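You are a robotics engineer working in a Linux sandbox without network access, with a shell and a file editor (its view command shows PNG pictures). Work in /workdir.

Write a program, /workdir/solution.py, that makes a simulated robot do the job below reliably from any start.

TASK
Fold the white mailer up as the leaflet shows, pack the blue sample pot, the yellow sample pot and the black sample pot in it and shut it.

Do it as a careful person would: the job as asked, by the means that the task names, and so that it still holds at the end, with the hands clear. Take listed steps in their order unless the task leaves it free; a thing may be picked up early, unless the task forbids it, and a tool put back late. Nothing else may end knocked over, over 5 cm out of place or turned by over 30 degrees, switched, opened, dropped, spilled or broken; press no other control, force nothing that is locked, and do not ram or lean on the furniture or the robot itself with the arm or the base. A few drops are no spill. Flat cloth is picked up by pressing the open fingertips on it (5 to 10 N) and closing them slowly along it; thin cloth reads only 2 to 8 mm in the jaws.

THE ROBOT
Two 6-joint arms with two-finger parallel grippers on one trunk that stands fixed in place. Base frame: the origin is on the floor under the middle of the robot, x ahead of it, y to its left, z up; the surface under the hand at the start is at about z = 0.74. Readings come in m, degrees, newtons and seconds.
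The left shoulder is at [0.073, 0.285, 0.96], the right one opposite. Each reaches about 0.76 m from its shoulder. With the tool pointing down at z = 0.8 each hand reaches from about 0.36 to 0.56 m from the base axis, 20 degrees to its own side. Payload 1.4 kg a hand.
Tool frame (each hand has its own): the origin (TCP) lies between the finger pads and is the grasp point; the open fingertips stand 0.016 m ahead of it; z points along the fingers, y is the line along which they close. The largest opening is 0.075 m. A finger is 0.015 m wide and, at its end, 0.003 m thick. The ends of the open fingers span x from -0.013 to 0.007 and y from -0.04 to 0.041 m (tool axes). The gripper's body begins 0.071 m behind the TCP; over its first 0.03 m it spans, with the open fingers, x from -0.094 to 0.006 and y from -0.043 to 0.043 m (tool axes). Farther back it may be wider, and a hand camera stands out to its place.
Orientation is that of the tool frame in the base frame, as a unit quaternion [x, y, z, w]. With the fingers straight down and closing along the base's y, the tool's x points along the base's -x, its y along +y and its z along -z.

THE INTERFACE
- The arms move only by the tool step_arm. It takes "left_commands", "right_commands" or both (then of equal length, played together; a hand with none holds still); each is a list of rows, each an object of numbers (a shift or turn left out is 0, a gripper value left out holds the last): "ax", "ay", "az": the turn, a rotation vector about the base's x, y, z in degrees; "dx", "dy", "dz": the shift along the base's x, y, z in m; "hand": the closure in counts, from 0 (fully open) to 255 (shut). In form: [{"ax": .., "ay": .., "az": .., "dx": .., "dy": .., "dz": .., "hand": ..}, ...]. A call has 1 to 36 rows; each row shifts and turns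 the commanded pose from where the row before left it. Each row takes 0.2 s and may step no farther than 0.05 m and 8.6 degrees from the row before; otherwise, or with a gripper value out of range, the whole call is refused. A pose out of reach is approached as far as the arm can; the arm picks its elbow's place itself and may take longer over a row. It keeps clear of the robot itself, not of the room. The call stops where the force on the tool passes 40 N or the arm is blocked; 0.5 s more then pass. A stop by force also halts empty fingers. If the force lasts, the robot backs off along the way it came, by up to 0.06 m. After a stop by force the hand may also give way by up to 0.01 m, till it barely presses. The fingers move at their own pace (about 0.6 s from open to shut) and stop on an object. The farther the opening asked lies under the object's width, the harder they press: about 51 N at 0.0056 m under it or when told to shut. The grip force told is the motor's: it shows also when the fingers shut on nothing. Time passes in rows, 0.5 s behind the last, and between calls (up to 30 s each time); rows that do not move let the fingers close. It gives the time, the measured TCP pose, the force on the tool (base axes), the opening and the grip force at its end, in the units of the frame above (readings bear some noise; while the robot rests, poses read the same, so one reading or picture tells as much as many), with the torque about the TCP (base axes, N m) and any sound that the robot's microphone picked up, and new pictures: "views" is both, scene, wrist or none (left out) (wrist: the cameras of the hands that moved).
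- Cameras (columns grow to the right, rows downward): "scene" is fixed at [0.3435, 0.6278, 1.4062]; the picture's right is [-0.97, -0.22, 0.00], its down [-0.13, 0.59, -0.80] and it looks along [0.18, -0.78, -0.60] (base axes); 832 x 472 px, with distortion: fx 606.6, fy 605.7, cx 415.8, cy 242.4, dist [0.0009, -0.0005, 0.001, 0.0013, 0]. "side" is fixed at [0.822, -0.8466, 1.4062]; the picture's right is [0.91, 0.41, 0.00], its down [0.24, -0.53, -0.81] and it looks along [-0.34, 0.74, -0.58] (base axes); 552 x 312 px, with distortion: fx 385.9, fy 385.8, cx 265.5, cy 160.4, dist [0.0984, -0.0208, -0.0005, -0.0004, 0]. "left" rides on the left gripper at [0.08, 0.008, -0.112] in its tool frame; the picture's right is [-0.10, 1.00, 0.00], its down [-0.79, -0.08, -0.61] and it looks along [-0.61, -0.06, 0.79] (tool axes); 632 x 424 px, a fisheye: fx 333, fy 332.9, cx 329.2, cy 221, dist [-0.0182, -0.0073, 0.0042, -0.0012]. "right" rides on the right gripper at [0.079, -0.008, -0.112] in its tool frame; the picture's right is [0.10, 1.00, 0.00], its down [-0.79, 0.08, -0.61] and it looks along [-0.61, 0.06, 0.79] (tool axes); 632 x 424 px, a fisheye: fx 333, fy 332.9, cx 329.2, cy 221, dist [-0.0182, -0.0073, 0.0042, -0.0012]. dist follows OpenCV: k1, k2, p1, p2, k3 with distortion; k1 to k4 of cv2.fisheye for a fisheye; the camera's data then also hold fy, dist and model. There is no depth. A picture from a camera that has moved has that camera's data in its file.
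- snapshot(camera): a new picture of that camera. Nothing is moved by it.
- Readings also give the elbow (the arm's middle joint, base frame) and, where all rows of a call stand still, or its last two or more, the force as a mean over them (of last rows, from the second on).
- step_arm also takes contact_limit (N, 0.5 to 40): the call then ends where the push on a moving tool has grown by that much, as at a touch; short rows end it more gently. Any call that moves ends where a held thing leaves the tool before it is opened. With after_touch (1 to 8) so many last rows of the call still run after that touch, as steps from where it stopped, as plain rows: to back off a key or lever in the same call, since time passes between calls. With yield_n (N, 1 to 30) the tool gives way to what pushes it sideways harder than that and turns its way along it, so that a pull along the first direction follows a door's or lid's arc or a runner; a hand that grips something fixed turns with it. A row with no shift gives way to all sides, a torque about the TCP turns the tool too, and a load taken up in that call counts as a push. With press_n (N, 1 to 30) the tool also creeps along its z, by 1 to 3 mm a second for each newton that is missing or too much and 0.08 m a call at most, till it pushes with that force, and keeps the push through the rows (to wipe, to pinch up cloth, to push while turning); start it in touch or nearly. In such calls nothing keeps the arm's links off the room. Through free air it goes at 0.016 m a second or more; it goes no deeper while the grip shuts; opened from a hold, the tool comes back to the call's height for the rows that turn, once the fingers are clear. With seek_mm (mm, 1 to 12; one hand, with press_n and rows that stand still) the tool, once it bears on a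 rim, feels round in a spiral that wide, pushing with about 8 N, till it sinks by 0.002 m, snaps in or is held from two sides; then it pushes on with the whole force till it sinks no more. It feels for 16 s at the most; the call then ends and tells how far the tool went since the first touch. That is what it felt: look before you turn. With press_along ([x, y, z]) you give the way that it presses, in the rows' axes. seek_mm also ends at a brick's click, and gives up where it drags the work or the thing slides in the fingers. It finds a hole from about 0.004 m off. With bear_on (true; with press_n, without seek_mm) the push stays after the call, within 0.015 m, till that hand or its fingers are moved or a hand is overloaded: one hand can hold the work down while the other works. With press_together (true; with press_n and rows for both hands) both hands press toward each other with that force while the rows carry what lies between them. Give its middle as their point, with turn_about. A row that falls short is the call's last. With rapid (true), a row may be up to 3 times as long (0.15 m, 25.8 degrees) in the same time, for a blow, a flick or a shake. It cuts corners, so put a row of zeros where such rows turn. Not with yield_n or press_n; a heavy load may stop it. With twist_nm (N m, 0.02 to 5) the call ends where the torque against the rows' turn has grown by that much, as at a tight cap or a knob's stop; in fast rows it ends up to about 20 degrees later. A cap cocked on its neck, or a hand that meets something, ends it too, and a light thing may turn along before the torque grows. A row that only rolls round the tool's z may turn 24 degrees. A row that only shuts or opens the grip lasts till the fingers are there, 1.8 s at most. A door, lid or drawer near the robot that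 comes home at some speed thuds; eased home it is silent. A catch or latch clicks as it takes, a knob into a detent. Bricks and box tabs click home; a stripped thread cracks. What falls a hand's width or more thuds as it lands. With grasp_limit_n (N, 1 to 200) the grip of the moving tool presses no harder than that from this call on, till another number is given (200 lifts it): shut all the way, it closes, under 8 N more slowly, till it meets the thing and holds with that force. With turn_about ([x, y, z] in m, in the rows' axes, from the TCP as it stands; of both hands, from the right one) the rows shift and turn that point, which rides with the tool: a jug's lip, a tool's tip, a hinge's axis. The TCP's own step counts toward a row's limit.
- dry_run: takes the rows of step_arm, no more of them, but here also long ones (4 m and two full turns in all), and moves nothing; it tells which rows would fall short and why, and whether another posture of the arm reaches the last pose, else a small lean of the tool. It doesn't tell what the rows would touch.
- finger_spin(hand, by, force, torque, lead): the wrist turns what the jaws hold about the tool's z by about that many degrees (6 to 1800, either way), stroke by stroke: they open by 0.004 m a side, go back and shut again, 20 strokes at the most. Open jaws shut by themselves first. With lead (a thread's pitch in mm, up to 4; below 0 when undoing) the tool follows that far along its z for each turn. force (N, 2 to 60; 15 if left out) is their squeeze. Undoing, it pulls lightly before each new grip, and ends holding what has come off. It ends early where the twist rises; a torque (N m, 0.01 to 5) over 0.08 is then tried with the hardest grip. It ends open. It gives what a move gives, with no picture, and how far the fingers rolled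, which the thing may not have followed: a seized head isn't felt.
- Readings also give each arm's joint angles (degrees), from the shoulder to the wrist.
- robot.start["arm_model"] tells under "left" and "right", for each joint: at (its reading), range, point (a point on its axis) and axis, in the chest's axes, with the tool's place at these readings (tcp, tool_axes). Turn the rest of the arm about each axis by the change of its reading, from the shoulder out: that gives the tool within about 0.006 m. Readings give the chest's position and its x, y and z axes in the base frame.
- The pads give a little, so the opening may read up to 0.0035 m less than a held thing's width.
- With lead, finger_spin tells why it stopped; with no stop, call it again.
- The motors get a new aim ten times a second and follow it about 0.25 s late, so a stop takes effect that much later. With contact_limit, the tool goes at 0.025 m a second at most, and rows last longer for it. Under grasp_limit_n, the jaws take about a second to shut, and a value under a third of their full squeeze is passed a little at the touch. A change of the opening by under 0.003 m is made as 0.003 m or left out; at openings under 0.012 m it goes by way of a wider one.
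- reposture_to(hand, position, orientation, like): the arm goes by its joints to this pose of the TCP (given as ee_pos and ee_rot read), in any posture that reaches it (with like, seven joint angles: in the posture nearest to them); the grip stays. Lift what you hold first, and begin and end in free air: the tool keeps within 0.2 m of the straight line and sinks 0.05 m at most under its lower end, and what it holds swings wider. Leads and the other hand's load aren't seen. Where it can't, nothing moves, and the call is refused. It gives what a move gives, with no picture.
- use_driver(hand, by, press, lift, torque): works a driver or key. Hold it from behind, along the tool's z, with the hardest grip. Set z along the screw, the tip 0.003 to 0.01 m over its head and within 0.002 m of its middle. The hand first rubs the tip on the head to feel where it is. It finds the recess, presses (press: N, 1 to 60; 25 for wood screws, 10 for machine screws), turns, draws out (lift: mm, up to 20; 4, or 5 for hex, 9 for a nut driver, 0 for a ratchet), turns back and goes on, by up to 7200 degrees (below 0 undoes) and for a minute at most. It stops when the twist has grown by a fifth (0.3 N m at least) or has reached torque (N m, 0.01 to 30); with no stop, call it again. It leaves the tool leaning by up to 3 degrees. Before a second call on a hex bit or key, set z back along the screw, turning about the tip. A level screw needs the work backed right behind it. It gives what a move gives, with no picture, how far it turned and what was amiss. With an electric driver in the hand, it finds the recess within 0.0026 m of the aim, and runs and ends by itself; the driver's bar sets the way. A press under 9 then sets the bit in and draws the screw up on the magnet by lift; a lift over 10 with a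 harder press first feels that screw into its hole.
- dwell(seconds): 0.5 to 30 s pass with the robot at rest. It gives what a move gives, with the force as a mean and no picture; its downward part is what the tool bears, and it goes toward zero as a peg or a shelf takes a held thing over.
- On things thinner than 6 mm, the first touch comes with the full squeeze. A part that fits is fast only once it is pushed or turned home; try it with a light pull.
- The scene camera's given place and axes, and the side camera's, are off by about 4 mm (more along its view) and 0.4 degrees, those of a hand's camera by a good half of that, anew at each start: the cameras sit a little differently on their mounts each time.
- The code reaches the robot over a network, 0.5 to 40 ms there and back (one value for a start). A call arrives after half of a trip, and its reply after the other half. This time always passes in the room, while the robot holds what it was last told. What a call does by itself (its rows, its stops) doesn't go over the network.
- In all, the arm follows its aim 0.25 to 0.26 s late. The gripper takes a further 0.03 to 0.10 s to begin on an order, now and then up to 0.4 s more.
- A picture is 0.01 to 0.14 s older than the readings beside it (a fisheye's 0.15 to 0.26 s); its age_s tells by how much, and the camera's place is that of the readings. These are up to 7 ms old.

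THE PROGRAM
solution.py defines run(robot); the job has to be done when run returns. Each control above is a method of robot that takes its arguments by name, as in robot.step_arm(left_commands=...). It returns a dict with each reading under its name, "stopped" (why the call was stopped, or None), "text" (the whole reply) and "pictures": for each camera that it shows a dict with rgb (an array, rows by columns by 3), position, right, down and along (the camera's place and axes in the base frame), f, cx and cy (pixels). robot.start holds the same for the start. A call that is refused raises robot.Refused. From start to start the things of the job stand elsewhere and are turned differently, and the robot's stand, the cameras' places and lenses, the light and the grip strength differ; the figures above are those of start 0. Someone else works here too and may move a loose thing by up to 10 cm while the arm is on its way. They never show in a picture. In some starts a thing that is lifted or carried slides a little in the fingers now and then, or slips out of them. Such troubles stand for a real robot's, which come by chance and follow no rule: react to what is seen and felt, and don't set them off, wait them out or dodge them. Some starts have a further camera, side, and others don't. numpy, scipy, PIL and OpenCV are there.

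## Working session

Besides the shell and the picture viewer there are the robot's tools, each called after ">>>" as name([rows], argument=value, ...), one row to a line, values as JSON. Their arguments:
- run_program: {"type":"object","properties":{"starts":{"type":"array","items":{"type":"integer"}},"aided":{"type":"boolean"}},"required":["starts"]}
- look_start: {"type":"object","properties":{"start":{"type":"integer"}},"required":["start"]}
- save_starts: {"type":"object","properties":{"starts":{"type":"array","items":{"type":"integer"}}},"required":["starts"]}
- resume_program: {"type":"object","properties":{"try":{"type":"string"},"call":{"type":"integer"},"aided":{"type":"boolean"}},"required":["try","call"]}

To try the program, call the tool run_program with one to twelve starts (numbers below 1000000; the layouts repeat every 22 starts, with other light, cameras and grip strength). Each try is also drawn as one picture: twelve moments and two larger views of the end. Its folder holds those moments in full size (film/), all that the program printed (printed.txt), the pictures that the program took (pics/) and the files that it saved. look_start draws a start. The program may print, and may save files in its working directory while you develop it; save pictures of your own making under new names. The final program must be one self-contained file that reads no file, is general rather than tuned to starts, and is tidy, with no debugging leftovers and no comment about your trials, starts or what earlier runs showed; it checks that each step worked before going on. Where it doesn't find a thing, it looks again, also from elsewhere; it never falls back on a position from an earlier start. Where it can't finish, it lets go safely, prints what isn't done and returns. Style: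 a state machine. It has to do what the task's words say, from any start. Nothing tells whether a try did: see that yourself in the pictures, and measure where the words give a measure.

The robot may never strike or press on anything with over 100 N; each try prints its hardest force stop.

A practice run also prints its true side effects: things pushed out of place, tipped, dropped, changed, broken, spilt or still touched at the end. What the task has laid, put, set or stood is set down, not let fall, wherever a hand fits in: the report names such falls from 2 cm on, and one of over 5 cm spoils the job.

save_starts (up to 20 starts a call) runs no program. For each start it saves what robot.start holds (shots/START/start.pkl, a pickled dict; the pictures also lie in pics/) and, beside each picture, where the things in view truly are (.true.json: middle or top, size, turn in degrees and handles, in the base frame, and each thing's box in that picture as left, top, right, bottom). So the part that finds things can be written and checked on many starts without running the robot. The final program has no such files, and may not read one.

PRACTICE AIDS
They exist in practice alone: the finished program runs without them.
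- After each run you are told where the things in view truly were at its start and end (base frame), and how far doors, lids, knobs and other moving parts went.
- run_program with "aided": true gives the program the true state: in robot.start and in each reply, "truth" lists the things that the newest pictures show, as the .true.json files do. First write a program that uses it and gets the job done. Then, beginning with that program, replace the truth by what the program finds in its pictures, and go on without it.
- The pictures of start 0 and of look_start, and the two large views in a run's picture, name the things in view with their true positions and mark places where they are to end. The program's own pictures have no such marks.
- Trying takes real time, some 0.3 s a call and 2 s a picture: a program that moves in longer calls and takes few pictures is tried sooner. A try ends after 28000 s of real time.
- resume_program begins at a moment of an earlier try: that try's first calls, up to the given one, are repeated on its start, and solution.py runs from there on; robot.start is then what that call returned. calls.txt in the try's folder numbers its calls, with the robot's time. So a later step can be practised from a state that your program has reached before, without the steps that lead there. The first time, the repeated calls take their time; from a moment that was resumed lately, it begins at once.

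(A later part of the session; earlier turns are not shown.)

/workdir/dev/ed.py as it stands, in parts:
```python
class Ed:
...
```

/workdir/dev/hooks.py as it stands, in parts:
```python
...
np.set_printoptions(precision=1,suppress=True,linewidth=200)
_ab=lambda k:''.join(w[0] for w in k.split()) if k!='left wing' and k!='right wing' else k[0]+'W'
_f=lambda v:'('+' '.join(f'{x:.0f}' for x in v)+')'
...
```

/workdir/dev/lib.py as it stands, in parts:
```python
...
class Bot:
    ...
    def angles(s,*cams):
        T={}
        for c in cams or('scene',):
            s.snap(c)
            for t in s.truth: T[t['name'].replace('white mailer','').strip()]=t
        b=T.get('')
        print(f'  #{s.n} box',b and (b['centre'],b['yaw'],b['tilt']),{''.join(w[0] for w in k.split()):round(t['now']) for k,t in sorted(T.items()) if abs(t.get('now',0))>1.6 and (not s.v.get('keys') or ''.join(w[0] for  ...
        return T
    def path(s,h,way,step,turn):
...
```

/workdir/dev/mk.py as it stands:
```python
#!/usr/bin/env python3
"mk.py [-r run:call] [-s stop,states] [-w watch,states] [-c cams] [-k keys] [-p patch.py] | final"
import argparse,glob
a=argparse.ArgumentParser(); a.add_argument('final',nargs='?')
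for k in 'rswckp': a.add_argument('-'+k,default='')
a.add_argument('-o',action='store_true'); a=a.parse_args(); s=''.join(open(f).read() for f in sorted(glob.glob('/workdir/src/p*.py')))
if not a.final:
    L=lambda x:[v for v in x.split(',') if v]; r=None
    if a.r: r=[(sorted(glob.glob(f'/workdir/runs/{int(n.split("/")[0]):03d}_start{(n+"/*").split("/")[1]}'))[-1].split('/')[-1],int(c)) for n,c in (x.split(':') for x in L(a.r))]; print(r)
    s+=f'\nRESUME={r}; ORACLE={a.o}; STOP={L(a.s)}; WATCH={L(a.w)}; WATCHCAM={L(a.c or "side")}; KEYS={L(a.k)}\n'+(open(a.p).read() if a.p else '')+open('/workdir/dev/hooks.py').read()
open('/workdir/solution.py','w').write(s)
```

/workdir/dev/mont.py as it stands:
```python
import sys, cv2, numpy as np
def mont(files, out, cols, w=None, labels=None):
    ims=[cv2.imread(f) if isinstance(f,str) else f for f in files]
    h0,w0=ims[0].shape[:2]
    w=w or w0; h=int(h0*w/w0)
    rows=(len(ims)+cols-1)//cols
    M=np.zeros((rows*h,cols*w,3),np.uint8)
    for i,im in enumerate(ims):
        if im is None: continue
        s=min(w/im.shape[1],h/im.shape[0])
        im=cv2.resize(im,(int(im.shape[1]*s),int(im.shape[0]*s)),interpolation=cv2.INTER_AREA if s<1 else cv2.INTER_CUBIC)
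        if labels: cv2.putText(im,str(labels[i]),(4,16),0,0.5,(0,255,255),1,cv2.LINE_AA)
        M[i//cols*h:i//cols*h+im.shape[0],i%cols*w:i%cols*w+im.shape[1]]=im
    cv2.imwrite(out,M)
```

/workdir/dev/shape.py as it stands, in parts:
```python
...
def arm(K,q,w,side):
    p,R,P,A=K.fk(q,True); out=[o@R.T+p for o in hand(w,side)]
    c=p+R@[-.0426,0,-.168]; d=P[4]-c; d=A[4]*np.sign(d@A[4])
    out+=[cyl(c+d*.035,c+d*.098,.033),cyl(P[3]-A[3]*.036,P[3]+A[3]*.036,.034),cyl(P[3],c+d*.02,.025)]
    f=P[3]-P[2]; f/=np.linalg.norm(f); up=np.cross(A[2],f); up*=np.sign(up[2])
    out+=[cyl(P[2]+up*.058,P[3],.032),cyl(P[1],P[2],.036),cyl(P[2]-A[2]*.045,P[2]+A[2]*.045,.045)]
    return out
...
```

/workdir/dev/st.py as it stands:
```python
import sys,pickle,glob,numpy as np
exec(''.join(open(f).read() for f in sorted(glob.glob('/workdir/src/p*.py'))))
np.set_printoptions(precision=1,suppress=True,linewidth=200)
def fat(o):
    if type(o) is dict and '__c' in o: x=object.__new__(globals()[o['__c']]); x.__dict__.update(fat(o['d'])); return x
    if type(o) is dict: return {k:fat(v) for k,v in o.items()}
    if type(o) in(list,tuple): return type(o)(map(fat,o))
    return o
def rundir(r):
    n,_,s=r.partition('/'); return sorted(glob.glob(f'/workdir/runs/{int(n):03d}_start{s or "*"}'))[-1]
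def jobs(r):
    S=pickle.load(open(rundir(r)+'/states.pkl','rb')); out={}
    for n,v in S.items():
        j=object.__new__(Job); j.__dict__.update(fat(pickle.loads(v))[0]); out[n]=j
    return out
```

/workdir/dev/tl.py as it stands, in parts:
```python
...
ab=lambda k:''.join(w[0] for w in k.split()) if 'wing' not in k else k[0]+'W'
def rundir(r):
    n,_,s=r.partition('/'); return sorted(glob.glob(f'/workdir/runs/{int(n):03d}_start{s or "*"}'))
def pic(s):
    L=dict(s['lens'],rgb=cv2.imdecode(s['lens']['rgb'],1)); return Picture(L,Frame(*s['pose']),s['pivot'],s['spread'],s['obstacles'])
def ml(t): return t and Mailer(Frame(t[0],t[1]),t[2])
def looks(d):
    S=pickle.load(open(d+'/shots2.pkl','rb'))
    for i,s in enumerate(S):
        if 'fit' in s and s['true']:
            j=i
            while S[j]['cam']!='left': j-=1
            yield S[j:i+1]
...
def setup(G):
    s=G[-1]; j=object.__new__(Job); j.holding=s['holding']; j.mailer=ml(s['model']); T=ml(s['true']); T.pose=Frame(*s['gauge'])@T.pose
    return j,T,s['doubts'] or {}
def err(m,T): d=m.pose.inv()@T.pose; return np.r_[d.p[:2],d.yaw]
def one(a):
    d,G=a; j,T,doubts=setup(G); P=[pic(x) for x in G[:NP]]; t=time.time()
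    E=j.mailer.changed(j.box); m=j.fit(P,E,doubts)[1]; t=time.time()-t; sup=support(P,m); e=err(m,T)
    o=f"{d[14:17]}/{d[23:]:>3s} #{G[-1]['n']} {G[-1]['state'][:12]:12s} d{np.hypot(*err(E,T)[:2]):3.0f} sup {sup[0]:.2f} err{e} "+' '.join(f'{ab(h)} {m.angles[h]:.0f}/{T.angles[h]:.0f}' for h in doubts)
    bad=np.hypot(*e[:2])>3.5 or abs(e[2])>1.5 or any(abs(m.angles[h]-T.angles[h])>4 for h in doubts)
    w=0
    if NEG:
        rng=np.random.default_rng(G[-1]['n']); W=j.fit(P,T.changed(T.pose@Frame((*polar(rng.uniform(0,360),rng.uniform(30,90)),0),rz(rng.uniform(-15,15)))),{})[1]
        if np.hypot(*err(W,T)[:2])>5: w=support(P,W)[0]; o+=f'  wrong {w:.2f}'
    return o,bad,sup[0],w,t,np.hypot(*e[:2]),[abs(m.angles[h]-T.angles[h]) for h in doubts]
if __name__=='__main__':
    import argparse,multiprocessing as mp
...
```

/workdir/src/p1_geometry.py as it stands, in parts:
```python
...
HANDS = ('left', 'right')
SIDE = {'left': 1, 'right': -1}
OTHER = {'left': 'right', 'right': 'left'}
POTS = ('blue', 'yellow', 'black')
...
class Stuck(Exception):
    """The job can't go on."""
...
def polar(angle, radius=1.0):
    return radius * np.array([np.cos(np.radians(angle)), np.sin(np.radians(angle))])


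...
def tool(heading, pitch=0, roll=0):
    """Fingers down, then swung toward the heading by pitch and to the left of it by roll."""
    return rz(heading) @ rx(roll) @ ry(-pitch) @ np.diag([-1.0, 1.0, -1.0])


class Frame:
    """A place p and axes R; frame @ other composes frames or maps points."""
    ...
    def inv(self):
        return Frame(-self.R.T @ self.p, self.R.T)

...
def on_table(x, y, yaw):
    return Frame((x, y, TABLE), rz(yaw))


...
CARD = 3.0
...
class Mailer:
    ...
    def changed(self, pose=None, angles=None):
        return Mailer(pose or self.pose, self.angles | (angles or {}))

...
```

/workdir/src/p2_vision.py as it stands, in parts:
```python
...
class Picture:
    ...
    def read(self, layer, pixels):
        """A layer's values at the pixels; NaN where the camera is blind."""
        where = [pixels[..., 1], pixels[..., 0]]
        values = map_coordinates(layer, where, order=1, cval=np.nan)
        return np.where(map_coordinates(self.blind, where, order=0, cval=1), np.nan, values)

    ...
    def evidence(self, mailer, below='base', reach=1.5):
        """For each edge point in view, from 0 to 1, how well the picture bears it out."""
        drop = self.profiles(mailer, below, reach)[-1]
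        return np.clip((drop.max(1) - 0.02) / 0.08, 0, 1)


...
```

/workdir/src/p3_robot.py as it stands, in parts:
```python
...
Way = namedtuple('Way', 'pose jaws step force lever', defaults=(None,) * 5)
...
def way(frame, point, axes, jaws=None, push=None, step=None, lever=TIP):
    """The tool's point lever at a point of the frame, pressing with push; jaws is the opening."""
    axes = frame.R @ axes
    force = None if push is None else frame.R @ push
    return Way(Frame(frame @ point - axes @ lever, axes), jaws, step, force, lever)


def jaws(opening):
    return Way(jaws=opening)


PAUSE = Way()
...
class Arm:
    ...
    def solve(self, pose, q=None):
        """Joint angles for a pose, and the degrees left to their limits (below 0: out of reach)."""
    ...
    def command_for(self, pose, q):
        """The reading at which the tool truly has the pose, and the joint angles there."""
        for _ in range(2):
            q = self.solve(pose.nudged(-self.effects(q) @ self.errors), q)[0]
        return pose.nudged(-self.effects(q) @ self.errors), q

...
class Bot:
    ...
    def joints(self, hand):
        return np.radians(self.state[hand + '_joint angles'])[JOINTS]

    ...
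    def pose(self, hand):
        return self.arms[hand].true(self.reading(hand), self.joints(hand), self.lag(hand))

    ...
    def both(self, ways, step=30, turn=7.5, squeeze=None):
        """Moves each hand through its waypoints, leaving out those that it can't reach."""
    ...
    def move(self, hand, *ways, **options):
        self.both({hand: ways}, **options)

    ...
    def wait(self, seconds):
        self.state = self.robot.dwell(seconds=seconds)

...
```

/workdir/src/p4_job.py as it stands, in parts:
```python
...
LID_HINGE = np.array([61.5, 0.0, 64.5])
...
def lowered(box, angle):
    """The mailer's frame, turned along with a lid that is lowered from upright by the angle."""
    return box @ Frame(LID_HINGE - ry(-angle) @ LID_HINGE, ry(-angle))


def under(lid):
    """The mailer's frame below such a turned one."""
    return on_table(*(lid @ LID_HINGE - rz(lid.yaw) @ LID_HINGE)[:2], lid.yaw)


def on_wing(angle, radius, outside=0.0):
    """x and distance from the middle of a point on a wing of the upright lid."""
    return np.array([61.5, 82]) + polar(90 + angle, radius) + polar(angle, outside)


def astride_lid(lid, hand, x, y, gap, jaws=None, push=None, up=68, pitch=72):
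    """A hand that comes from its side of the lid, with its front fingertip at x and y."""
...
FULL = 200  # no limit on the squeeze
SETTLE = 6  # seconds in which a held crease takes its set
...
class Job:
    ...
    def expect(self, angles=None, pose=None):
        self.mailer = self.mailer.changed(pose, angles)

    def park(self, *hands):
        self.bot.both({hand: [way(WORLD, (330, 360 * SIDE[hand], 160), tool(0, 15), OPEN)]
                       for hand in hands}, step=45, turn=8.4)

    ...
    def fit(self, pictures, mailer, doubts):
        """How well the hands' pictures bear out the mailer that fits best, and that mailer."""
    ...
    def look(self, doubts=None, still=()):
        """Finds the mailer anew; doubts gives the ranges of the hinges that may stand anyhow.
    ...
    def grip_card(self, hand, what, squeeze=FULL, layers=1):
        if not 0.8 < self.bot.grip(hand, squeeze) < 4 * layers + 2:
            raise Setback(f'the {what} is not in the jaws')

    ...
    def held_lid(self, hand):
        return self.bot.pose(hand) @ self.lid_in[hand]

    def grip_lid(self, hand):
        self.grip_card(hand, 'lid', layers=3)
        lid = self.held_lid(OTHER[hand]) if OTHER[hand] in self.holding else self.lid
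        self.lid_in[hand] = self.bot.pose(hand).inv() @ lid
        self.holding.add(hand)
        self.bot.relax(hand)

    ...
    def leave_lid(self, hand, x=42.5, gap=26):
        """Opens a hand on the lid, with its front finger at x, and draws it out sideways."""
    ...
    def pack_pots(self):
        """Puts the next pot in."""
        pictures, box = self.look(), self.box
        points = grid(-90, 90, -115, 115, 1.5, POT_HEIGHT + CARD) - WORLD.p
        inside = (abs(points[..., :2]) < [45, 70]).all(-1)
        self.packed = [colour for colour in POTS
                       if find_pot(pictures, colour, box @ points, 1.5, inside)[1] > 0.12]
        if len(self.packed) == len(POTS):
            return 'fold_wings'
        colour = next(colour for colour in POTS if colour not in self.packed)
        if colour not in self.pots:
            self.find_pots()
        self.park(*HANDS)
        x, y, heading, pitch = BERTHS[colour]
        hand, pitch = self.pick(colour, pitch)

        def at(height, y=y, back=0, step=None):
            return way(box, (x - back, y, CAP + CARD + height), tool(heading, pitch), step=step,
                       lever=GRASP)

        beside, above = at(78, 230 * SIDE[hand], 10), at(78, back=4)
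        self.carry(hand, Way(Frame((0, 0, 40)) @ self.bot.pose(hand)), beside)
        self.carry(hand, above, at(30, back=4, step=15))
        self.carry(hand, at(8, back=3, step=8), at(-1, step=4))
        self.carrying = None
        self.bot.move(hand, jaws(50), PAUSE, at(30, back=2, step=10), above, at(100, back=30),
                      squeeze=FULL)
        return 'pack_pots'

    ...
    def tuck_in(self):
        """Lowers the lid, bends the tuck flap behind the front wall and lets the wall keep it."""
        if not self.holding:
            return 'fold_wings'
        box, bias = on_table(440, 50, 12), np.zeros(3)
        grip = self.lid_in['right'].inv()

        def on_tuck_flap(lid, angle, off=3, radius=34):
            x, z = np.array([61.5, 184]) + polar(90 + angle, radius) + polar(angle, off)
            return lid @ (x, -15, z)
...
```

```bash
cd /workdir; cat dev/ed.py; cat dev/fake2.py; cat > dev/t4.py <<'E'
exec(open('/workdir/dev/st.py').read())
for r in ('86/15','86/16','86/12','86/21'):
  J=jobs(r); j=[x for x in J.values() if x.state=='tuck_in'][0]; arm=j.bot.arms['left']
  for by in (50,70):
   for y in (-15,-30,-40):
    box=on_table(440,by,12); out=[]
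    for shut,angle,pitch in ((57,0,10),(57,40,15),(57,80,30),(57,125,50),(69,121,50),(70,95,50)):
        x,z=np.array([61.5,184])+polar(90+angle,34)+polar(angle,3); p=lowered(box,shut)@(x,y,z)
        w=way(Frame(),p,box.R@tool(0,pitch)); c,q=arm.command_for(w.pose,arm.zero); out.append(f'{arm.solve(c,q)[1]:.0f}/{(c@(89,0,-121))[0]:.0f}')
    ar=j.bot.arms['right']; o2=[]
    for shut in (0,30,58,70):
        c,q=ar.command_for(lowered(box,shut)@j.lid_in['right'].inv(),j.bot.joints('right')); o2.append(f'{ar.solve(c,q)[1]:.0f}')
    print(r,by,y,*out,'|',*o2)
E
python3 dev/t4.py
```

```text
class Ed:
    def __init__(s,f='p4_job'): s.f=f'/workdir/src/{f}.py'; s.s=open(s.f).read()
    def __enter__(s): return s
    def __exit__(s,t,*a):
        if t is None: open(s.f,'w').write(s.s)
    def r(s,a,b,n=1):
        assert s.s.count(a)==n,(s.s.count(a),a); s.s=s.s.replace(a,b)
    def span(s,name):
        import re
        m=re.search(rf'^( *)def {name}\(',s.s,re.M); i=m.start(); ind=len(m[1])
        e=re.search(rf'\n\n+ {{0,{ind}}}[^ \n]',s.s[i:]); return i,(i+e.start()+1 if e else len(s.s))
    def d(s,name,text):
        i,j=s.span(name); s.s=s.s[:i]+text.lstrip('\n')+s.s[j:] if text else s.s[:i]+s.s[j+1:]
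    def before(s,name,text):
        i,j=s.span(name); s.s=s.s[:i]+text.lstrip('\n')+'\n'+s.s[i:]
    def between(s,a,b,text):
        assert s.s.count(a)==1,(s.s.count(a),a); i=s.s.index(a); j=s.s.index(b,i); s.s=s.s[:i]+text+s.s[j:]
"offline reach and collision check of solution.py: fake2.py START [states to list touches for]"
import sys; sys.path.insert(0,'/workdir/dev')
import lib, json, glob, os, pickle, numpy as np
from shape import arm,dist,boxv
from scipy.spatial.transform import Rotation as Rot
BODY=[boxv((-.2,.13),(-.42,.42),(.82,.92))]
G={}; exec(compile(open('/workdir/solution.py').read(),'solution.py','exec'),G); globals().update({k:v for k,v in G.items() if not k.startswith('__')})
SHOW=sys.argv[2].split(',') if len(sys.argv)>2 else []
class Fake:
    Refused=ValueError
    def __init__(s,i):
        s.start=pickle.load(open(f'/workdir/shots/{i}/start.pkl','rb')); T={}
        for f in glob.glob(f'/workdir/shots/{i}/pics/*.true.json'):
            for t in json.load(open(f))['things']: T[t['name']]=t
        s.T=T; s.r=dict(s.start); s.k={h:lib.Kin(s.start,h) for h in HANDS}; s.n=0; s.t=0
    def step_arm(s,**kw):
        s.n+=1; r=s.r=dict(s.r,stopped=None,text=''); bad={}; hit={}; j=_D['job']
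        P={h:[np.array(r[h+'_ee_pos']),Rot.from_quat(r[h+'_ee_rot']).as_matrix(),np.radians(np.array(r[h+'_joint angles'])[lib.J])] for h in s.k}
        n=max(len(kw.get(h+'_commands',[])) for h in s.k); s.t+=.5+.2*n; r['time_s']=s.t
        def low(k,v,lim,*a):
            if v<lim and v<bad.get(k,(99,))[0]: bad[k]=(round(v),)+a
        if j.state in SHOW: Pn={k:(F@np.array([(x,y,z) for z in(0,3) for x,y in PANELS[k].outline]))/1000 for k,F in j.mailer.frames().items()}
        for i in range(n):
            for h in s.k:
                rows=kw.get(h+'_commands')
                if not rows: continue
                row=rows[i]; p,R,q=P[h]; d=np.array([row.get(k,0) for k in('dx','dy','dz')]); w=np.array([row.get(k,0) for k in('ax','ay','az')])
                if np.linalg.norm(d)>.05 or np.linalg.norm(w)>8.6: bad['step']=(0,d,w)
                p=p+d; R=lib.rv(np.radians(w))@R
                if 'hand' in row: r[h+'_gripper_width']=max(.075*(1-row['hand']/255),.041 if kw.get('grasp_limit_n')==25 else .002)
                q,e,m=s.k[h].ik(p,R,q); P[h]=[p,R,q]; low('reach '+h,m-e*1000,3,i,np.degrees(q).round(),p.round(3))
            if i%2==(n-1)%2 or j.state in SHOW:
                S={h:arm(s.k[h],P[h][2],r[h+'_gripper_width'],h) for h in s.k}
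                for h in S:
                    low('body '+h,dist(S[h][:13],BODY,.02)[0]*1000,10,i)
                    low('table '+h,min(x[:,2].min() for x in S[h][8:])*1000-740,-11 if 'ear' in j.state or 'front' in j.state else 15,i)
                    if j.state in SHOW and h+'_commands' in kw:
                        for k in Pn:
                            d=dist(S[h],[Pn[k]],.006)
                            if d[1] is not None: e=hit.setdefault(h[0]+':'+_ab(k),[i,set(),9]); e[1].add(d[1]); e[2]=min(e[2],d[0]*1000)
                d=dist(*S.values(),.02); low('hh',d[0]*1000,10,i,d[1:])
        for h in s.k:
            p,R,q=P[h]; r[h+'_ee_pos']=p; r[h+'_ee_rot']=Rot.from_matrix(R).as_quat(); r[h+'_joint angles']=np.insert(np.degrees(q),2,0)
        if j.state=='latch_side': r['text']='heard: click'
        f=sys._getframe()
        while f and not(f.f_code.co_filename=='solution.py' and f.f_code.co_qualname.startswith('Job.') and f.f_code.co_name!='carry'): f=f.f_back
        w=f'#{s.n}/{n} {j.state[:9]}.{f.f_code.co_name}:{f.f_lineno}'
        if hit: print(w,*[f'{k}@{v[0]}{sorted(v[1])}{v[2]:.0f}' for k,v in hit.items()],file=sys.stderr)
        if bad: print(w,bad,file=sys.stderr)
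        return r
    def snapshot(s,camera): s.n+=1; return s.start
    def dwell(s,seconds): s.n+=1; s.t+=seconds; return s.r
os.makedirs('/tmp/fake',exist_ok=True); os.chdir('/tmp/fake')
F=Fake(int(sys.argv[1])); m=F.T['white mailer']; M0=Mailer(on_table(*np.array(m['centre'][:2])*1000,m['yaw']+90))
pots={c:np.array(F.T[c+' sample pot']['centre'][:2])*1000 for c in POTS}; inbox=[]
G['search']=lambda p,m,*a:M0
G['refine']=lambda p,m,*a:(m,np.zeros((1,6)),[np.eye(6)*1e-6]); G['scan']=lambda p,m,*a:m; G['support']=lambda *a:(1,999)
def fp(pics,c,pts,pitch,allowed=True):
    if pts.shape[0]<125: return pots[c],float(c in inbox)
    F.c=c; return pots[c],1.
G['find_pot']=fp
oc=Job.carry
def carry(s,h,*w):
    oc(s,h,*w); pots[F.c]=(s.bot.pose(h)@GRASP)[:2]
    if s.state=='pack_pots' and F.c not in inbox: inbox.append(F.c)
Job.carry=carry
ot=Table.__init__
def ti(s,p,m,k): ot(s,[Picture(c,Frame(np.array(c['position'])*1000,np.array([c['right'],c['down'],c['along']]).T),0,0,[]) for c in F.start['pictures'].values()],m,pots.values()); s.far=max(s.far,660)
Table.__init__=ti
so=sys.stdout; G['run'](F); L=open('log.txt').read()
if 'Traceback' in L: print(L[L.index('Traceback'):])
86/15 50 -15 25/268 34/251 52/236 46/243 46/236 45/220 | 17 20 23 14
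86/15 50 -30 23/271 32/254 50/239 46/245 46/239 45/223 | 17 20 23 14
86/15 50 -40 21/273 31/256 48/241 46/247 45/241 44/225 | 17 20 23 14
86/15 70 -15 27/268 36/251 54/236 47/243 47/236 46/221 | 18 22 26 13
86/15 70 -30 25/271 35/254 52/239 47/246 46/239 45/224 | 18 22 26 13
86/15 70 -40 24/273 33/256 51/241 46/248 46/241 45/226 | 18 22 26 13
86/16 50 -15 27/255 36/238 52/223 45/230 44/223 43/207 | 19 23 26 14
86/16 50 -30 25/258 34/241 50/226 44/233 44/226 43/211 | 19 23 26 14
86/16 50 -40 23/260 33/243 49/228 44/235 43/228 43/213 | 19 23 26 14
86/16 70 -15 28/255 38/238 55/223 45/230 45/223 44/208 | 20 25 29 14
86/16 70 -30 27/258 36/241 53/226 45/233 44/226 44/211 | 20 25 29 14
86/16 70 -40 26/260 35/243 52/228 45/235 44/228 43/213 | 20 25 29 14
86/12 50 -15 26/267 35/250 52/236 44/243 44/236 43/221 | 13 22 24 25
86/12 50 -30 24/270 33/253 50/239 44/246 43/239 43/224 | 13 22 24 25
86/12 50 -40 22/271 32/255 49/241 44/248 43/241 42/226 | 13 22 24 25
86/12 70 -15 28/267 37/251 55/236 45/243 45/237 44/221 | 20 23 26 24
86/12 70 -30 26/270 36/254 53/239 45/246 44/240 43/224 | 20 23 26 24
86/12 70 -40 25/272 34/255 52/241 44/248 44/242 43/226 | 20 23 26 24
86/21 50 -15 21/267 31/250 48/234 44/241 43/234 43/219 | 19 21 23 20
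86/21 50 -30 19/270 29/253 46/237 43/244 43/237 42/222 | 19 21 23 20
86/21 50 -40 17/272 27/255 44/239 43/246 43/239 42/224 | 19 21 23 20
86/21 70 -15 23/267 33/250 51/234 45/241 44/234 43/219 | 19 23 26 18
86/21 70 -30 21/270 31/253 49/237 44/244 44/237 43/222 | 19 23 26 18
86/21 70 -40 20/272 30/255 47/239 44/246 43/239 43/224 | 19 23 26 18
```

```bash
cd /workdir; cat > /tmp/e.py <<'E'
import sys; sys.path.insert(0,'/workdir/dev')
from ed import Ed
with Ed('p4_job') as e:
    e.d('fold_wing','''
    def bend_wing(self, hand):
        """Takes a flat wing by its faces and bends it in, while the other hand holds the lid."""
        m, lid = SIDE[hand], self.held_lid(OTHER[hand])
        start = max(self.angle(hand + ' wing'), 0)

        def at(angle, radius=32, opening=None, step=None):
            x, y = on_wing(angle, radius)
            height = LID_HINGE[2] + 66 + (radius - 32) / np.tan(np.radians(66))
            return way(lid, (x, m * y, height), tool(m * (angle - 90), 66), opening, step=step)

        self.bot.move(hand, at(start, 100, 28), at(start, step=20))
        self.grip_card(hand, 'wing', 20)
        self.bot.move(hand, *[at(angle) for angle in np.linspace(start, 108, 9)[1:]], turn=6)
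        self.bot.move(hand, at(91), at(73), at(56), jaws(24), PAUSE, at(56, 90), squeeze=FULL)

    def pinch_wings(self, lid, *hands):
        """Sweeps bent wings flat on the lid with a fingertip, and keeps hold of wing and lid."""
        def sweep(*stages, **options):
            self.bot.both({hand: [
                astride_lid(lid, hand, *on_wing(angle, radius, CARD / 2), gap,
                            gap * (gap > 4), polar(angle, -force))
                for angle, radius, gap, force in stages] + [PAUSE] for hand in hands}, **options)

        sweep((10, 88, 24, 0), (10, 85, 64, 0), (20, 42, 64, 0), squeeze=FULL)
        sweep((45, 32, 64, 0), (70, 30, 64, 0.6), (90, 30, 60, 1.8), (108, 31, 52, 2.3),
              (125, 34, 42, 2.3), step=8)
        sweep((140, 37, 28, 1), (152, 38, 20, 0), (162, 38, 14, 0), step=6)
        sweep((176, 38, 4, 0), step=6, squeeze=10)
        for hand in hands:
            self.expect({hand + ' wing': 172})
            self.grip_lid(hand)
''')
    e.d('fold_wings','''
    def take_lid(self):
        """Takes hold of the lid with the right hand."""
        self.look({'lid': (-15, min(self.angle('lid') + 30, 90)), 'right wing': (0, 110),
                   'left wing': (0, 110), 'tuck flap': (0, 110)})
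        lid = self.lid
        if self.angle('lid') > 66:
            return 'shut_lid'
        self.park(*HANDS)
        if self.angle('right wing') > 25:
            self.pinch_wings(lid, *HANDS)
            return 'check_wings'
        self.bot.move('right', astride_lid(lid, 'right', 46.5, 175, 30, 30, up=90),
                      astride_lid(lid, 'right', 46.5, 145, 30),
                      astride_lid(lid, 'right', 46.5, 64, 30)._replace(step=20))
        self.grip_lid('right')
        return 'fold_wings'

    def fold_wings(self):
        """Folds each wing while the other hand holds the lid."""
        if not self.holding:
            return 'take_lid'
        for hand in HANDS:
            if hand in self.holding:
                self.leave_lid(hand)
            if self.angle(hand + ' wing') < 25:
                self.bend_wing(hand)
            self.pinch_wings(self.held_lid(OTHER[hand]), hand)
        return 'check_wings'

    def check_wings(self):
        """Leaves the lid to the right hand, and sees that both wings are folded."""
        if not self.holding:
            return 'take_lid'
        self.bot.move('right', jaws(14), PAUSE,
                      astride_lid(self.held_lid('left'), 'right', 51, 63, 14, up=66), PAUSE,
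                      step=8, squeeze=FULL)
        self.grip_lid('right')
        self.leave_lid('left')
        self.expect({'left wing': 103}, under(self.held_lid('right')))
        self.look({'right wing': (0, 175), 'left wing': (0, 115)})
        self.lid_in['right'] = self.bot.pose('right').inv() @ self.lid
        if self.angle('right wing') > 150 and self.angle('left wing') > 88:
            return 'tuck_in'
        self.park('left')
        return 'fold_wings'
''')
    e.r("""        if len(self.packed) == len(POTS):
            return 'fold_wings'""","""        if len(self.packed) == len(POTS):
            return 'take_lid'""")
    e.r("""        if not self.holding:
            return 'fold_wings'
        box, bias""","""        if not self.holding:
            return 'take_lid'
        box, bias""")
    e.r("return lid @ (x, -15, z)","return lid @ (x, -35, z)")
    e.r("""        self.bot.move('right', *[Way(lowered(box, shut) @ grip)
                                 for shut in (10, 20, 28, 35, 42, 50, 58)], turn=4)""",
"""        self.bot.move('right', *[Way(lowered(box, shut) @ grip)
                                 for shut in np.linspace(self.angle('lid'), 58, 8)[1:]], turn=4)""")
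    e.d('check','''
    def check(self):
        """Sees that the lid stays down with the wings inside, and presses it again if in doubt."""
        self.bot.wait(SETTLE)
        self.look({'lid': (30, 93), 'left wing': (-36, 102), 'right wing': (-36, 102)})
        self.park(*HANDS)
        if self.angle('lid') < 66:
            return 'take_lid'
        if min(self.angle(hand + ' wing') for hand in HANDS) < 0:
            raise Stuck('a wing has stayed outside')
        enough = 86 if self.visits['check', self.hand] == 1 else 79
        return 'done' if self.angle('lid') > enough else 'shut_lid'
''')
E
python3 /tmp/e.py
cat > dev/t4.py <<'E'
import sys; sys.argv=['x']; exec(open('/workdir/dev/tl.py').read().split("if __name__")[0])
import multiprocessing as mp
def f(a):
    d,G=a; j,T,doubts=setup(G); P=[pic(x) for x in G[:2]]
    E=ml(G[-1]['fit']).changed(angles={'lid':90,'left wing':100,'right wing':100})
    D={'lid':(30,93),'left wing':(-36,102),'right wing':(-36,102)} if G[-1]['state']=='check' else {'lid':(-15,30),'right wing':(0,110),'left wing':(0,110),'tuck flap':(0,110)}
    if G[-1]['state']!='check': E=j.mailer.changed(j.box)
    sh,m=j.fit(P,E,D)
    sc=lambda h:[round(float(sum((p.evidence(m.changed(angles={h:a}),h)-0.45).sum() for p in P))) for a in (-36,-27,-15,0,30,60,100)]
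    return f"{d[14:17]}/{d[23:]:>3s} {G[-1]['state']} {sh:.2f} "+' '.join(f"{ab(h)} {m.angles[h]:.0f}/{T.angles[h]:.0f}" for h in D)+f" err {err(m,T)} {sc('left wing')} {sc('right wing')}"
L=[(d,G) for r in ('85','86') for d in rundir(r) for G in looks(d) if G[-1]['state']=='check' or G[-1]['state']=='fold_wings' and not G[-1]['holding']]
print(*mp.Pool(2).map(f,L),sep='\n')
E
python3 dev/t4.py
```

```text
085/  3 fold_wings 0.78 l -3/0 rW 1/1 lW 1/1 tf 60/0 err [-1.1  0.1 -0.2] [-6, -4, -8, 18, -21, -19, -22] [-7, -2, -12, 22, -13, -21, -24]
085/  3 check 0.79 l 91/91 lW 84/103 rW 75/103 err [-1.2 -2.4  0.1] [-12, -12, -20, -22, -13, 2, 12] [-20, -21, -22, -17, -11, 6, 13]
085/  4 fold_wings 0.84 l -3/0 rW 2/1 lW 1/1 tf 63/0 err [-0.3  1.   0.1] [-3, -2, -10, 20, -17, -14, -23] [-3, 4, -6, 26, -16, -23, -26]
085/  4 check 0.85 l 73/74 lW 99/103 rW 103/103 err [ 0.5 -2.3 -0. ] [-13, -13, -8, -24, -12, 2, 15] [-13, -17, -16, -22, 5, 12, 18]
085/  6 fold_wings 0.81 l -3/-0 rW 1/1 lW -1/1 tf 63/0 err [-2.6  1.1 -0.2] [-4, -3, -9, 15, -21, -22, -21] [-8, -5, -13, 16, -20, -21, -25]
085/  6 check 0.86 l 77/78 lW 98/103 rW 103/103 err [-1.1 -1.1 -0.5] [-13, -13, -10, -23, -11, 1, 13] [-15, -17, -17, -21, 4, 11, 16]
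086/  1 fold_wings 0.85 l -4/-1 rW 1/1 lW -0/1 tf 63/0 err [ 0.1 -0.   0.3] [-8, -3, -10, 20, -19, -8, -23] [-5, 1, 0, 28, -15, -19, -25]
086/  1 check 0.84 l 89/89 lW 102/103 rW -28/-27 err [-0.8  0.   0.3] [0, -16, -21, -15, -13, 4, 12] [12, 34, 2, 3, -6, -8, -5]
086/ 10 fold_wings 0.81 l -4/-1 rW 1/1 lW -1/1 tf 60/0 err [-1.2  1.8 -0.5] [-6, -1, -7, 14, -20, -22, -25] [-5, 0, -10, 17, -22, -25, -27]
086/ 10 check 0.79 l 91/91 lW 102/103 rW 90/103 err [-0.6  0.1 -0.2] [-10, -19, -23, -17, -13, 0, 11] [-19, -13, -10, -14, -6, -3, 8]
086/ 12 fold_wings 0.77 l -2/0 rW 1/1 lW 0/1 tf 63/0 err [-0.4  0.  -0.2] [-5, -3, -10, 20, -16, -16, -25] [0, 2, -1, 30, -14, -18, -22]
086/ 12 check 0.83 l 91/91 lW 99/103 rW 72/103 err [ 0.3 -1.3 -0.3] [-11, -20, -24, -19, -13, 2, 12] [-15, -12, -11, -17, -7, 3, 12]
086/ 13 fold_wings 0.79 l -3/-0 rW 1/1 lW -0/1 tf 63/0 err [-0.7 -0.3 -0.2] [-6, -4, -12, 17, -19, -21, -26] [-7, -3, -13, 13, -20, -23, -27]
086/ 13 check 0.82 l 91/91 lW 84/103 rW 84/103 err [-0.7 -1.  -0.2] [-6, -19, -23, -19, -13, 2, 12] [-19, -13, -12, -14, -5, 3, 12]
086/ 14 fold_wings 0.84 l -5/-1 rW 1/1 lW -0/1 tf 63/0 err [-0.2  1.   0.4] [-6, -3, -6, 19, -17, -15, -25] [-5, 0, -8, 22, -18, -17, -26]
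086/ 14 check 0.83 l 91/91 lW 84/103 rW 84/103 err [-2.2  0.8  0.3] [-5, -19, -23, -20, -12, 2, 12] [-15, -11, -14, -17, -7, 3, 12]
086/ 15 fold_wings 0.83 l -3/-0 rW 1/1 lW -1/1 tf 60/0 err [ 0.1  0.3 -0.3] [-7, -3, -6, 20, -20, -21, -23] [-5, -2, -10, 20, -19, -19, -24]
086/ 15 check 0.92 l 89/89 lW 84/103 rW 84/103 err [-0.4 -0.9  0.1] [-11, -19, -19, -22, -11, 3, 12] [-7, -17, -21, -10, -12, 8, 12]
086/ 16 fold_wings 0.79 l -4/-0 rW 1/1 lW -0/1 tf 63/0 err [-1.   0.7  0.3] [-7, -4, -8, 23, -19, -22, -26] [-5, -3, -8, 10, -20, -24, -26]
086/ 16 check 0.81 l 91/91 lW 84/103 rW 96/103 err [-1.5  0.3 -0.4] [-11, -18, -22, -19, -12, 3, 12] [-19, -22, -21, -8, -11, 2, 11]
086/ 17 fold_wings 0.79 l -5/-0 rW 0/1 lW -0/1 tf 63/0 err [0.1 1.  0.4] [-6, -12, -3, 23, -19, -16, -23] [-6, 1, -9, 15, -19, -9, -25]
086/ 17 check 0.82 l 89/89 lW 102/103 rW -29/-27 err [-0.2  0.2 -0.2] [-4, -17, -22, -22, -12, 4, 12] [16, 34, 3, -12, -8, -8, -2]
086/ 18 fold_wings 0.83 l -3/-0 rW 2/1 lW 0/1 tf 63/0 err [ 0.6 -0.3  0.2] [-7, -3, -10, 20, -20, -22, -25] [-8, -4, -10, 20, -19, -25, -27]
086/ 18 check 0.85 l 89/89 lW 102/103 rW -28/-27 err [-0.5  0.4  0.2] [-4, -17, -22, -22, -12, 4, 12] [14, 34, 4, -11, -9, -10, -4]
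086/ 19 fold_wings 0.85 l -4/-2 rW 1/1 lW -1/1 tf 63/0 err [-2.3  1.3  0.1] [-6, 0, -6, 16, -19, -23, -26] [-7, -2, -10, 18, -20, -22, -27]
086/ 19 check 0.85 l 91/91 lW 84/103 rW 84/103 err [-0.2  1.9  0.2] [-8, -20, -23, -16, -12, 1, 12] [-17, -12, -8, -16, -6, 3, 12]
086/ 19 check 0.82 l 84/91 lW 87/103 rW 84/103 err [-0.2  1.5  0.2] [-18, -18, -25, -24, -13, 5, 10] [-14, -12, -18, -15, -7, 10, 11]
086/ 19 check 0.82 l 84/91 lW 87/103 rW 84/103 err [-0.   1.5  0.2] [-21, -17, -24, -24, -12, 6, 11] [-14, -13, -18, -14, -7, 10, 11]
086/ 19 check 0.83 l 84/91 lW 84/103 rW 102/103 err [0.  1.4 0.2] [-20, -18, -25, -24, -13, 5, 11] [-14, -13, -17, -13, -7, 10, 11]
086/ 19 check 0.84 l 91/91 lW 84/103 rW 84/103 err [-0.2  1.2  0.3] [-5, -20, -24, -18, -12, 2, 12] [-16, -12, -10, -16, -7, 3, 12]
086/ 20 fold_wings 0.78 l -3/-0 rW 1/1 lW -0/1 tf 63/0 err [-0.2 -1.1 -0.1] [-6, -2, -8, 18, -21, -22, -23] [-4, 0, -8, 15, -16, -19, -23]
086/ 20 check 0.74 l 85/91 lW 96/103 rW 84/103 err [-1.2 -6.7 -0.6] [-18, -24, -24, -22, -13, 1, 11] [-14, -11, -9, -8, -6, 7, 8]
086/ 20 check 0.75 l 90/91 lW 102/103 rW 84/103 err [-0.5 -2.  -0.1] [-9, -19, -23, -17, -13, 2, 12] [-19, -13, -8, -15, -6, 4, 12]
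086/ 20 check 0.74 l 85/91 lW 102/103 rW 81/103 err [ 0.6 -3.2 -0.6] [-5, -20, -24, -21, -13, 0, 11] [-17, -12, -11, -9, -7, 9, 11]
086/ 20 check 0.74 l 85/91 lW 102/103 rW 84/103 err [ 0.4 -3.  -0.5] [-5, -20, -24, -21, -13, 0, 11] [-16, -12, -12, -10, -7, 10, 11]
086/ 21 fold_wings 0.73 l -4/0 rW -1/1 lW -2/1 tf 60/0 err [-2.  -0.1 -0.5] [-6, -4, -8, 13, -20, -22, -23] [-7, -3, -12, 7, -21, -25, -28]
086/ 21 check 0.78 l 90/91 lW 102/103 rW 102/103 err [-2.7 -1.3 -0.7] [-6, -19, -22, -18, -13, 3, 13] [-20, -13, -8, -15, -6, 3, 12]
086/ 21 check 0.77 l 83/91 lW 84/103 rW 84/103 err [-1.9 -1.4 -0.8] [-23, -15, -23, -25, -13, 3, 11] [-16, -13, -15, -13, -6, 8, 9]
086/ 21 check 0.75 l 84/91 lW 84/103 rW 102/103 err [-2.4 -7.3 -1.1] [-7, -23, -24, -17, -12, 0, 10] [-14, -11, -15, -10, -6, 7, 9]
086/ 21 check 0.75 l 84/91 lW 87/103 rW 87/103 err [-2.7 -4.7 -0.9] [-6, -23, -24, -18, -12, 1, 10] [-14, -10, -15, -10, -6, 8, 9]
086/ 21 check 0.76 l 83/91 lW 84/103 rW 93/103 err [-2.2 -1.2 -0.8] [-23, -14, -23, -24, -13, 3, 11] [-16, -14, -15, -13, -6, 7, 9]
086/ 21 check 0.77 l 83/91 lW 84/103 rW 87/103 err [-1.4 -1.1 -0.8] [-24, -15, -23, -25, -12, 3, 11] [-16, -13, -13, -12, -6, 7, 9]
086/ 21 check 0.75 l 84/91 lW 84/103 rW 102/103 err [-3.5 -4.2 -0.8] [-6, -23, -24, -17, -12, 2, 10] [-14, -11, -13, -9, -6, 7, 9]
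086/ 21 check 0.76 l 83/91 lW 84/103 rW 90/103 err [-1.4 -1.5 -0.8] [-23, -14, -23, -25, -13, 3, 11] [-16, -13, -16, -14, -7, 6, 7]
```

```bash
cd /workdir; cat > /tmp/e.py <<'E'
import sys; sys.path.insert(0,'/workdir/dev')
from ed import Ed
with Ed('p4_job') as e:
    e.r("""                   'left wing': (0, 110), 'tuck flap': (0, 110)})""","""                   'left wing': (0, 110)})""")
E
python3 /tmp/e.py; python3 dev/mk.py -r 86/1:400 -w take_lid,fold_wings,check_wings,tuck_in,shut_lid -c scene -k l,lW,rW,tf
```

```text
[('086_start1', 400)]
```

>>> resume_program(try="086_start1", call=400, aided=true)

```text
start 1: the program ran to its end; ended at 853 s after 110 calls; force stops 0; side effects: none; picture: runs/088_start1/film.png
truly, at the start (base frame, m): white mailer middle [0.452, 0.123, 0.741], turned -71.0 degrees; blue sample pot middle [0.558, 0.372, 0.752], turned -11.0 degrees; white mailer inside top [0.456, 0.125, 0.743], turned -71.0 degrees; yellow sample pot middle [0.564, -0.135, 0.752], turned 113.0 degrees; black sample pot middle [0.472, -0.194, 0.752], turned -176.0 degrees; white mailer left front ear middle [0.326, 0.203, 0.741], turned to -0.0 degrees (shut 90.0, open 0.0); white mailer left wall top middle [0.399, 0.274, 0.741], turned to 0.0 degrees (shut 90.0, open 0.0); white mailer left outer wall middle [0.41, 0.241, 0.741], turned to 0.0 degrees (shut 90.0, open 0.0); white mailer left inner wall middle [0.387, 0.306, 0.741], turned to 0.0 degrees (shut 90.0, open 0.0); white mailer front wall middle [0.365, 0.092, 0.741], turned to 0.0 degrees (shut 90.0, open 0.0); white mailer left back ear middle [0.499, 0.264, 0.741], turned to 0.0 degrees (shut 90.0, open 0.0); white mailer back wall middle [0.54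, 0.154, 0.741], turned to -0.0 degrees (shut 90.0, open 0.0); white mailer right front ear middle [0.405, -0.018, 0.741], turned to -0.0 degrees (shut 90.0, open 0.0); white mailer left lid wing middle [0.592, 0.284, 0.741], turned to 0.0 degrees (shut 90.0, open 0.0); white mailer right outer wall middle [0.494, 0.005, 0.741], turned to 0.0 degrees (shut 90.0, open 0.0); white mailer lid middle [0.626, 0.185, 0.741], turned to -0.0 degrees (shut 90.0, open 0.0)
truly, at the end (base frame, m): white mailer middle [0.443, 0.057, 0.741], turned -81.0 degrees; white mailer left wall top middle [0.428, 0.146, 0.805], turned to 82.1 degrees (shut 90.0, open 0.0); white mailer left outer wall middle [0.428, 0.149, 0.773], turned to 89.6 degrees (shut 90.0, open 0.0); white mailer left inner wall middle [0.429, 0.142, 0.774], turned to 97.2 degrees (shut 90.0, open 0.0); white mailer left lid wing middle [0.431, 0.133, 0.779], turned to 103.2 degrees (shut 90.0, open 0.0); white mailer lid middle [0.443, 0.057, 0.802], turned to 91.1 degrees (shut 90.0, open 0.0); white mailer front wall middle [0.382, 0.047, 0.773], turned to 89.2 degrees (shut 90.0, open 0.0); white mailer tuck flap middle [0.385, 0.048, 0.772], turned to 88.5 degrees (shut 90.0, open 0.0); white mailer right wall top middle [0.458, -0.032, 0.805], turned to 80.9 degrees (shut 90.0, open 0.0); white mailer back wall middle [0.503, 0.067, 0.773], turned to 91.1 degrees (shut 90.0, open 0.0); white mailer right outer wall middle [0.458, -0.035, 0.773], turned to 89.6 degrees (shut 90.0, open 0.0); white mailer right inner wall middle [0.457, -0.028, 0.775], turned to 98.3 degrees (shut 90.0, open 0.0); white mailer right lid wing middle [0.456, -0.018, 0.779], turned to 103.3 degrees (shut 90.0, open 0.0)
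truly, parts that move: white mailer left front ear turns from 90 (shut) to 0 (open) degrees: -0 at the start, -0 to 89.5 on the way, 89.5 at the end; white mailer left wall top turns from 90 (shut) to 0 (open) degrees: 0 at the start, 0 to 82.1 on the way, 82.1 at the end; white mailer left outer wall turns from 90 (shut) to 0 (open) degrees: 0 at the start, 0 to 89.6 on the way, 89.6 at the end; white mailer left inner wall turns from 90 (shut) to 0 (open) degrees: 0 at the start, 0 to 97.2 on the way, 97.2 at the end; white mailer front wall turns from 90 (shut) to 0 (open) degrees: 0 at the start, 0 to 89.6 on the way, 89.2 at the end; white mailer left back ear turns from 90 (shut) to 0 (open) degrees: 0 at the start, 0 to 0 on the way, 0 at the end; white mailer back wall turns from 90 (shut) to 0 (open) degrees: -0 at the start, -0 to 91.2 on the way, 91.1 at the end; white mailer right front ear turns from 90 (shut) to 0 (open) degrees: -0 at the start, -0 to 89.5 on the way, 89.5 at the end
DONE #510 t=853 real=241 end
```

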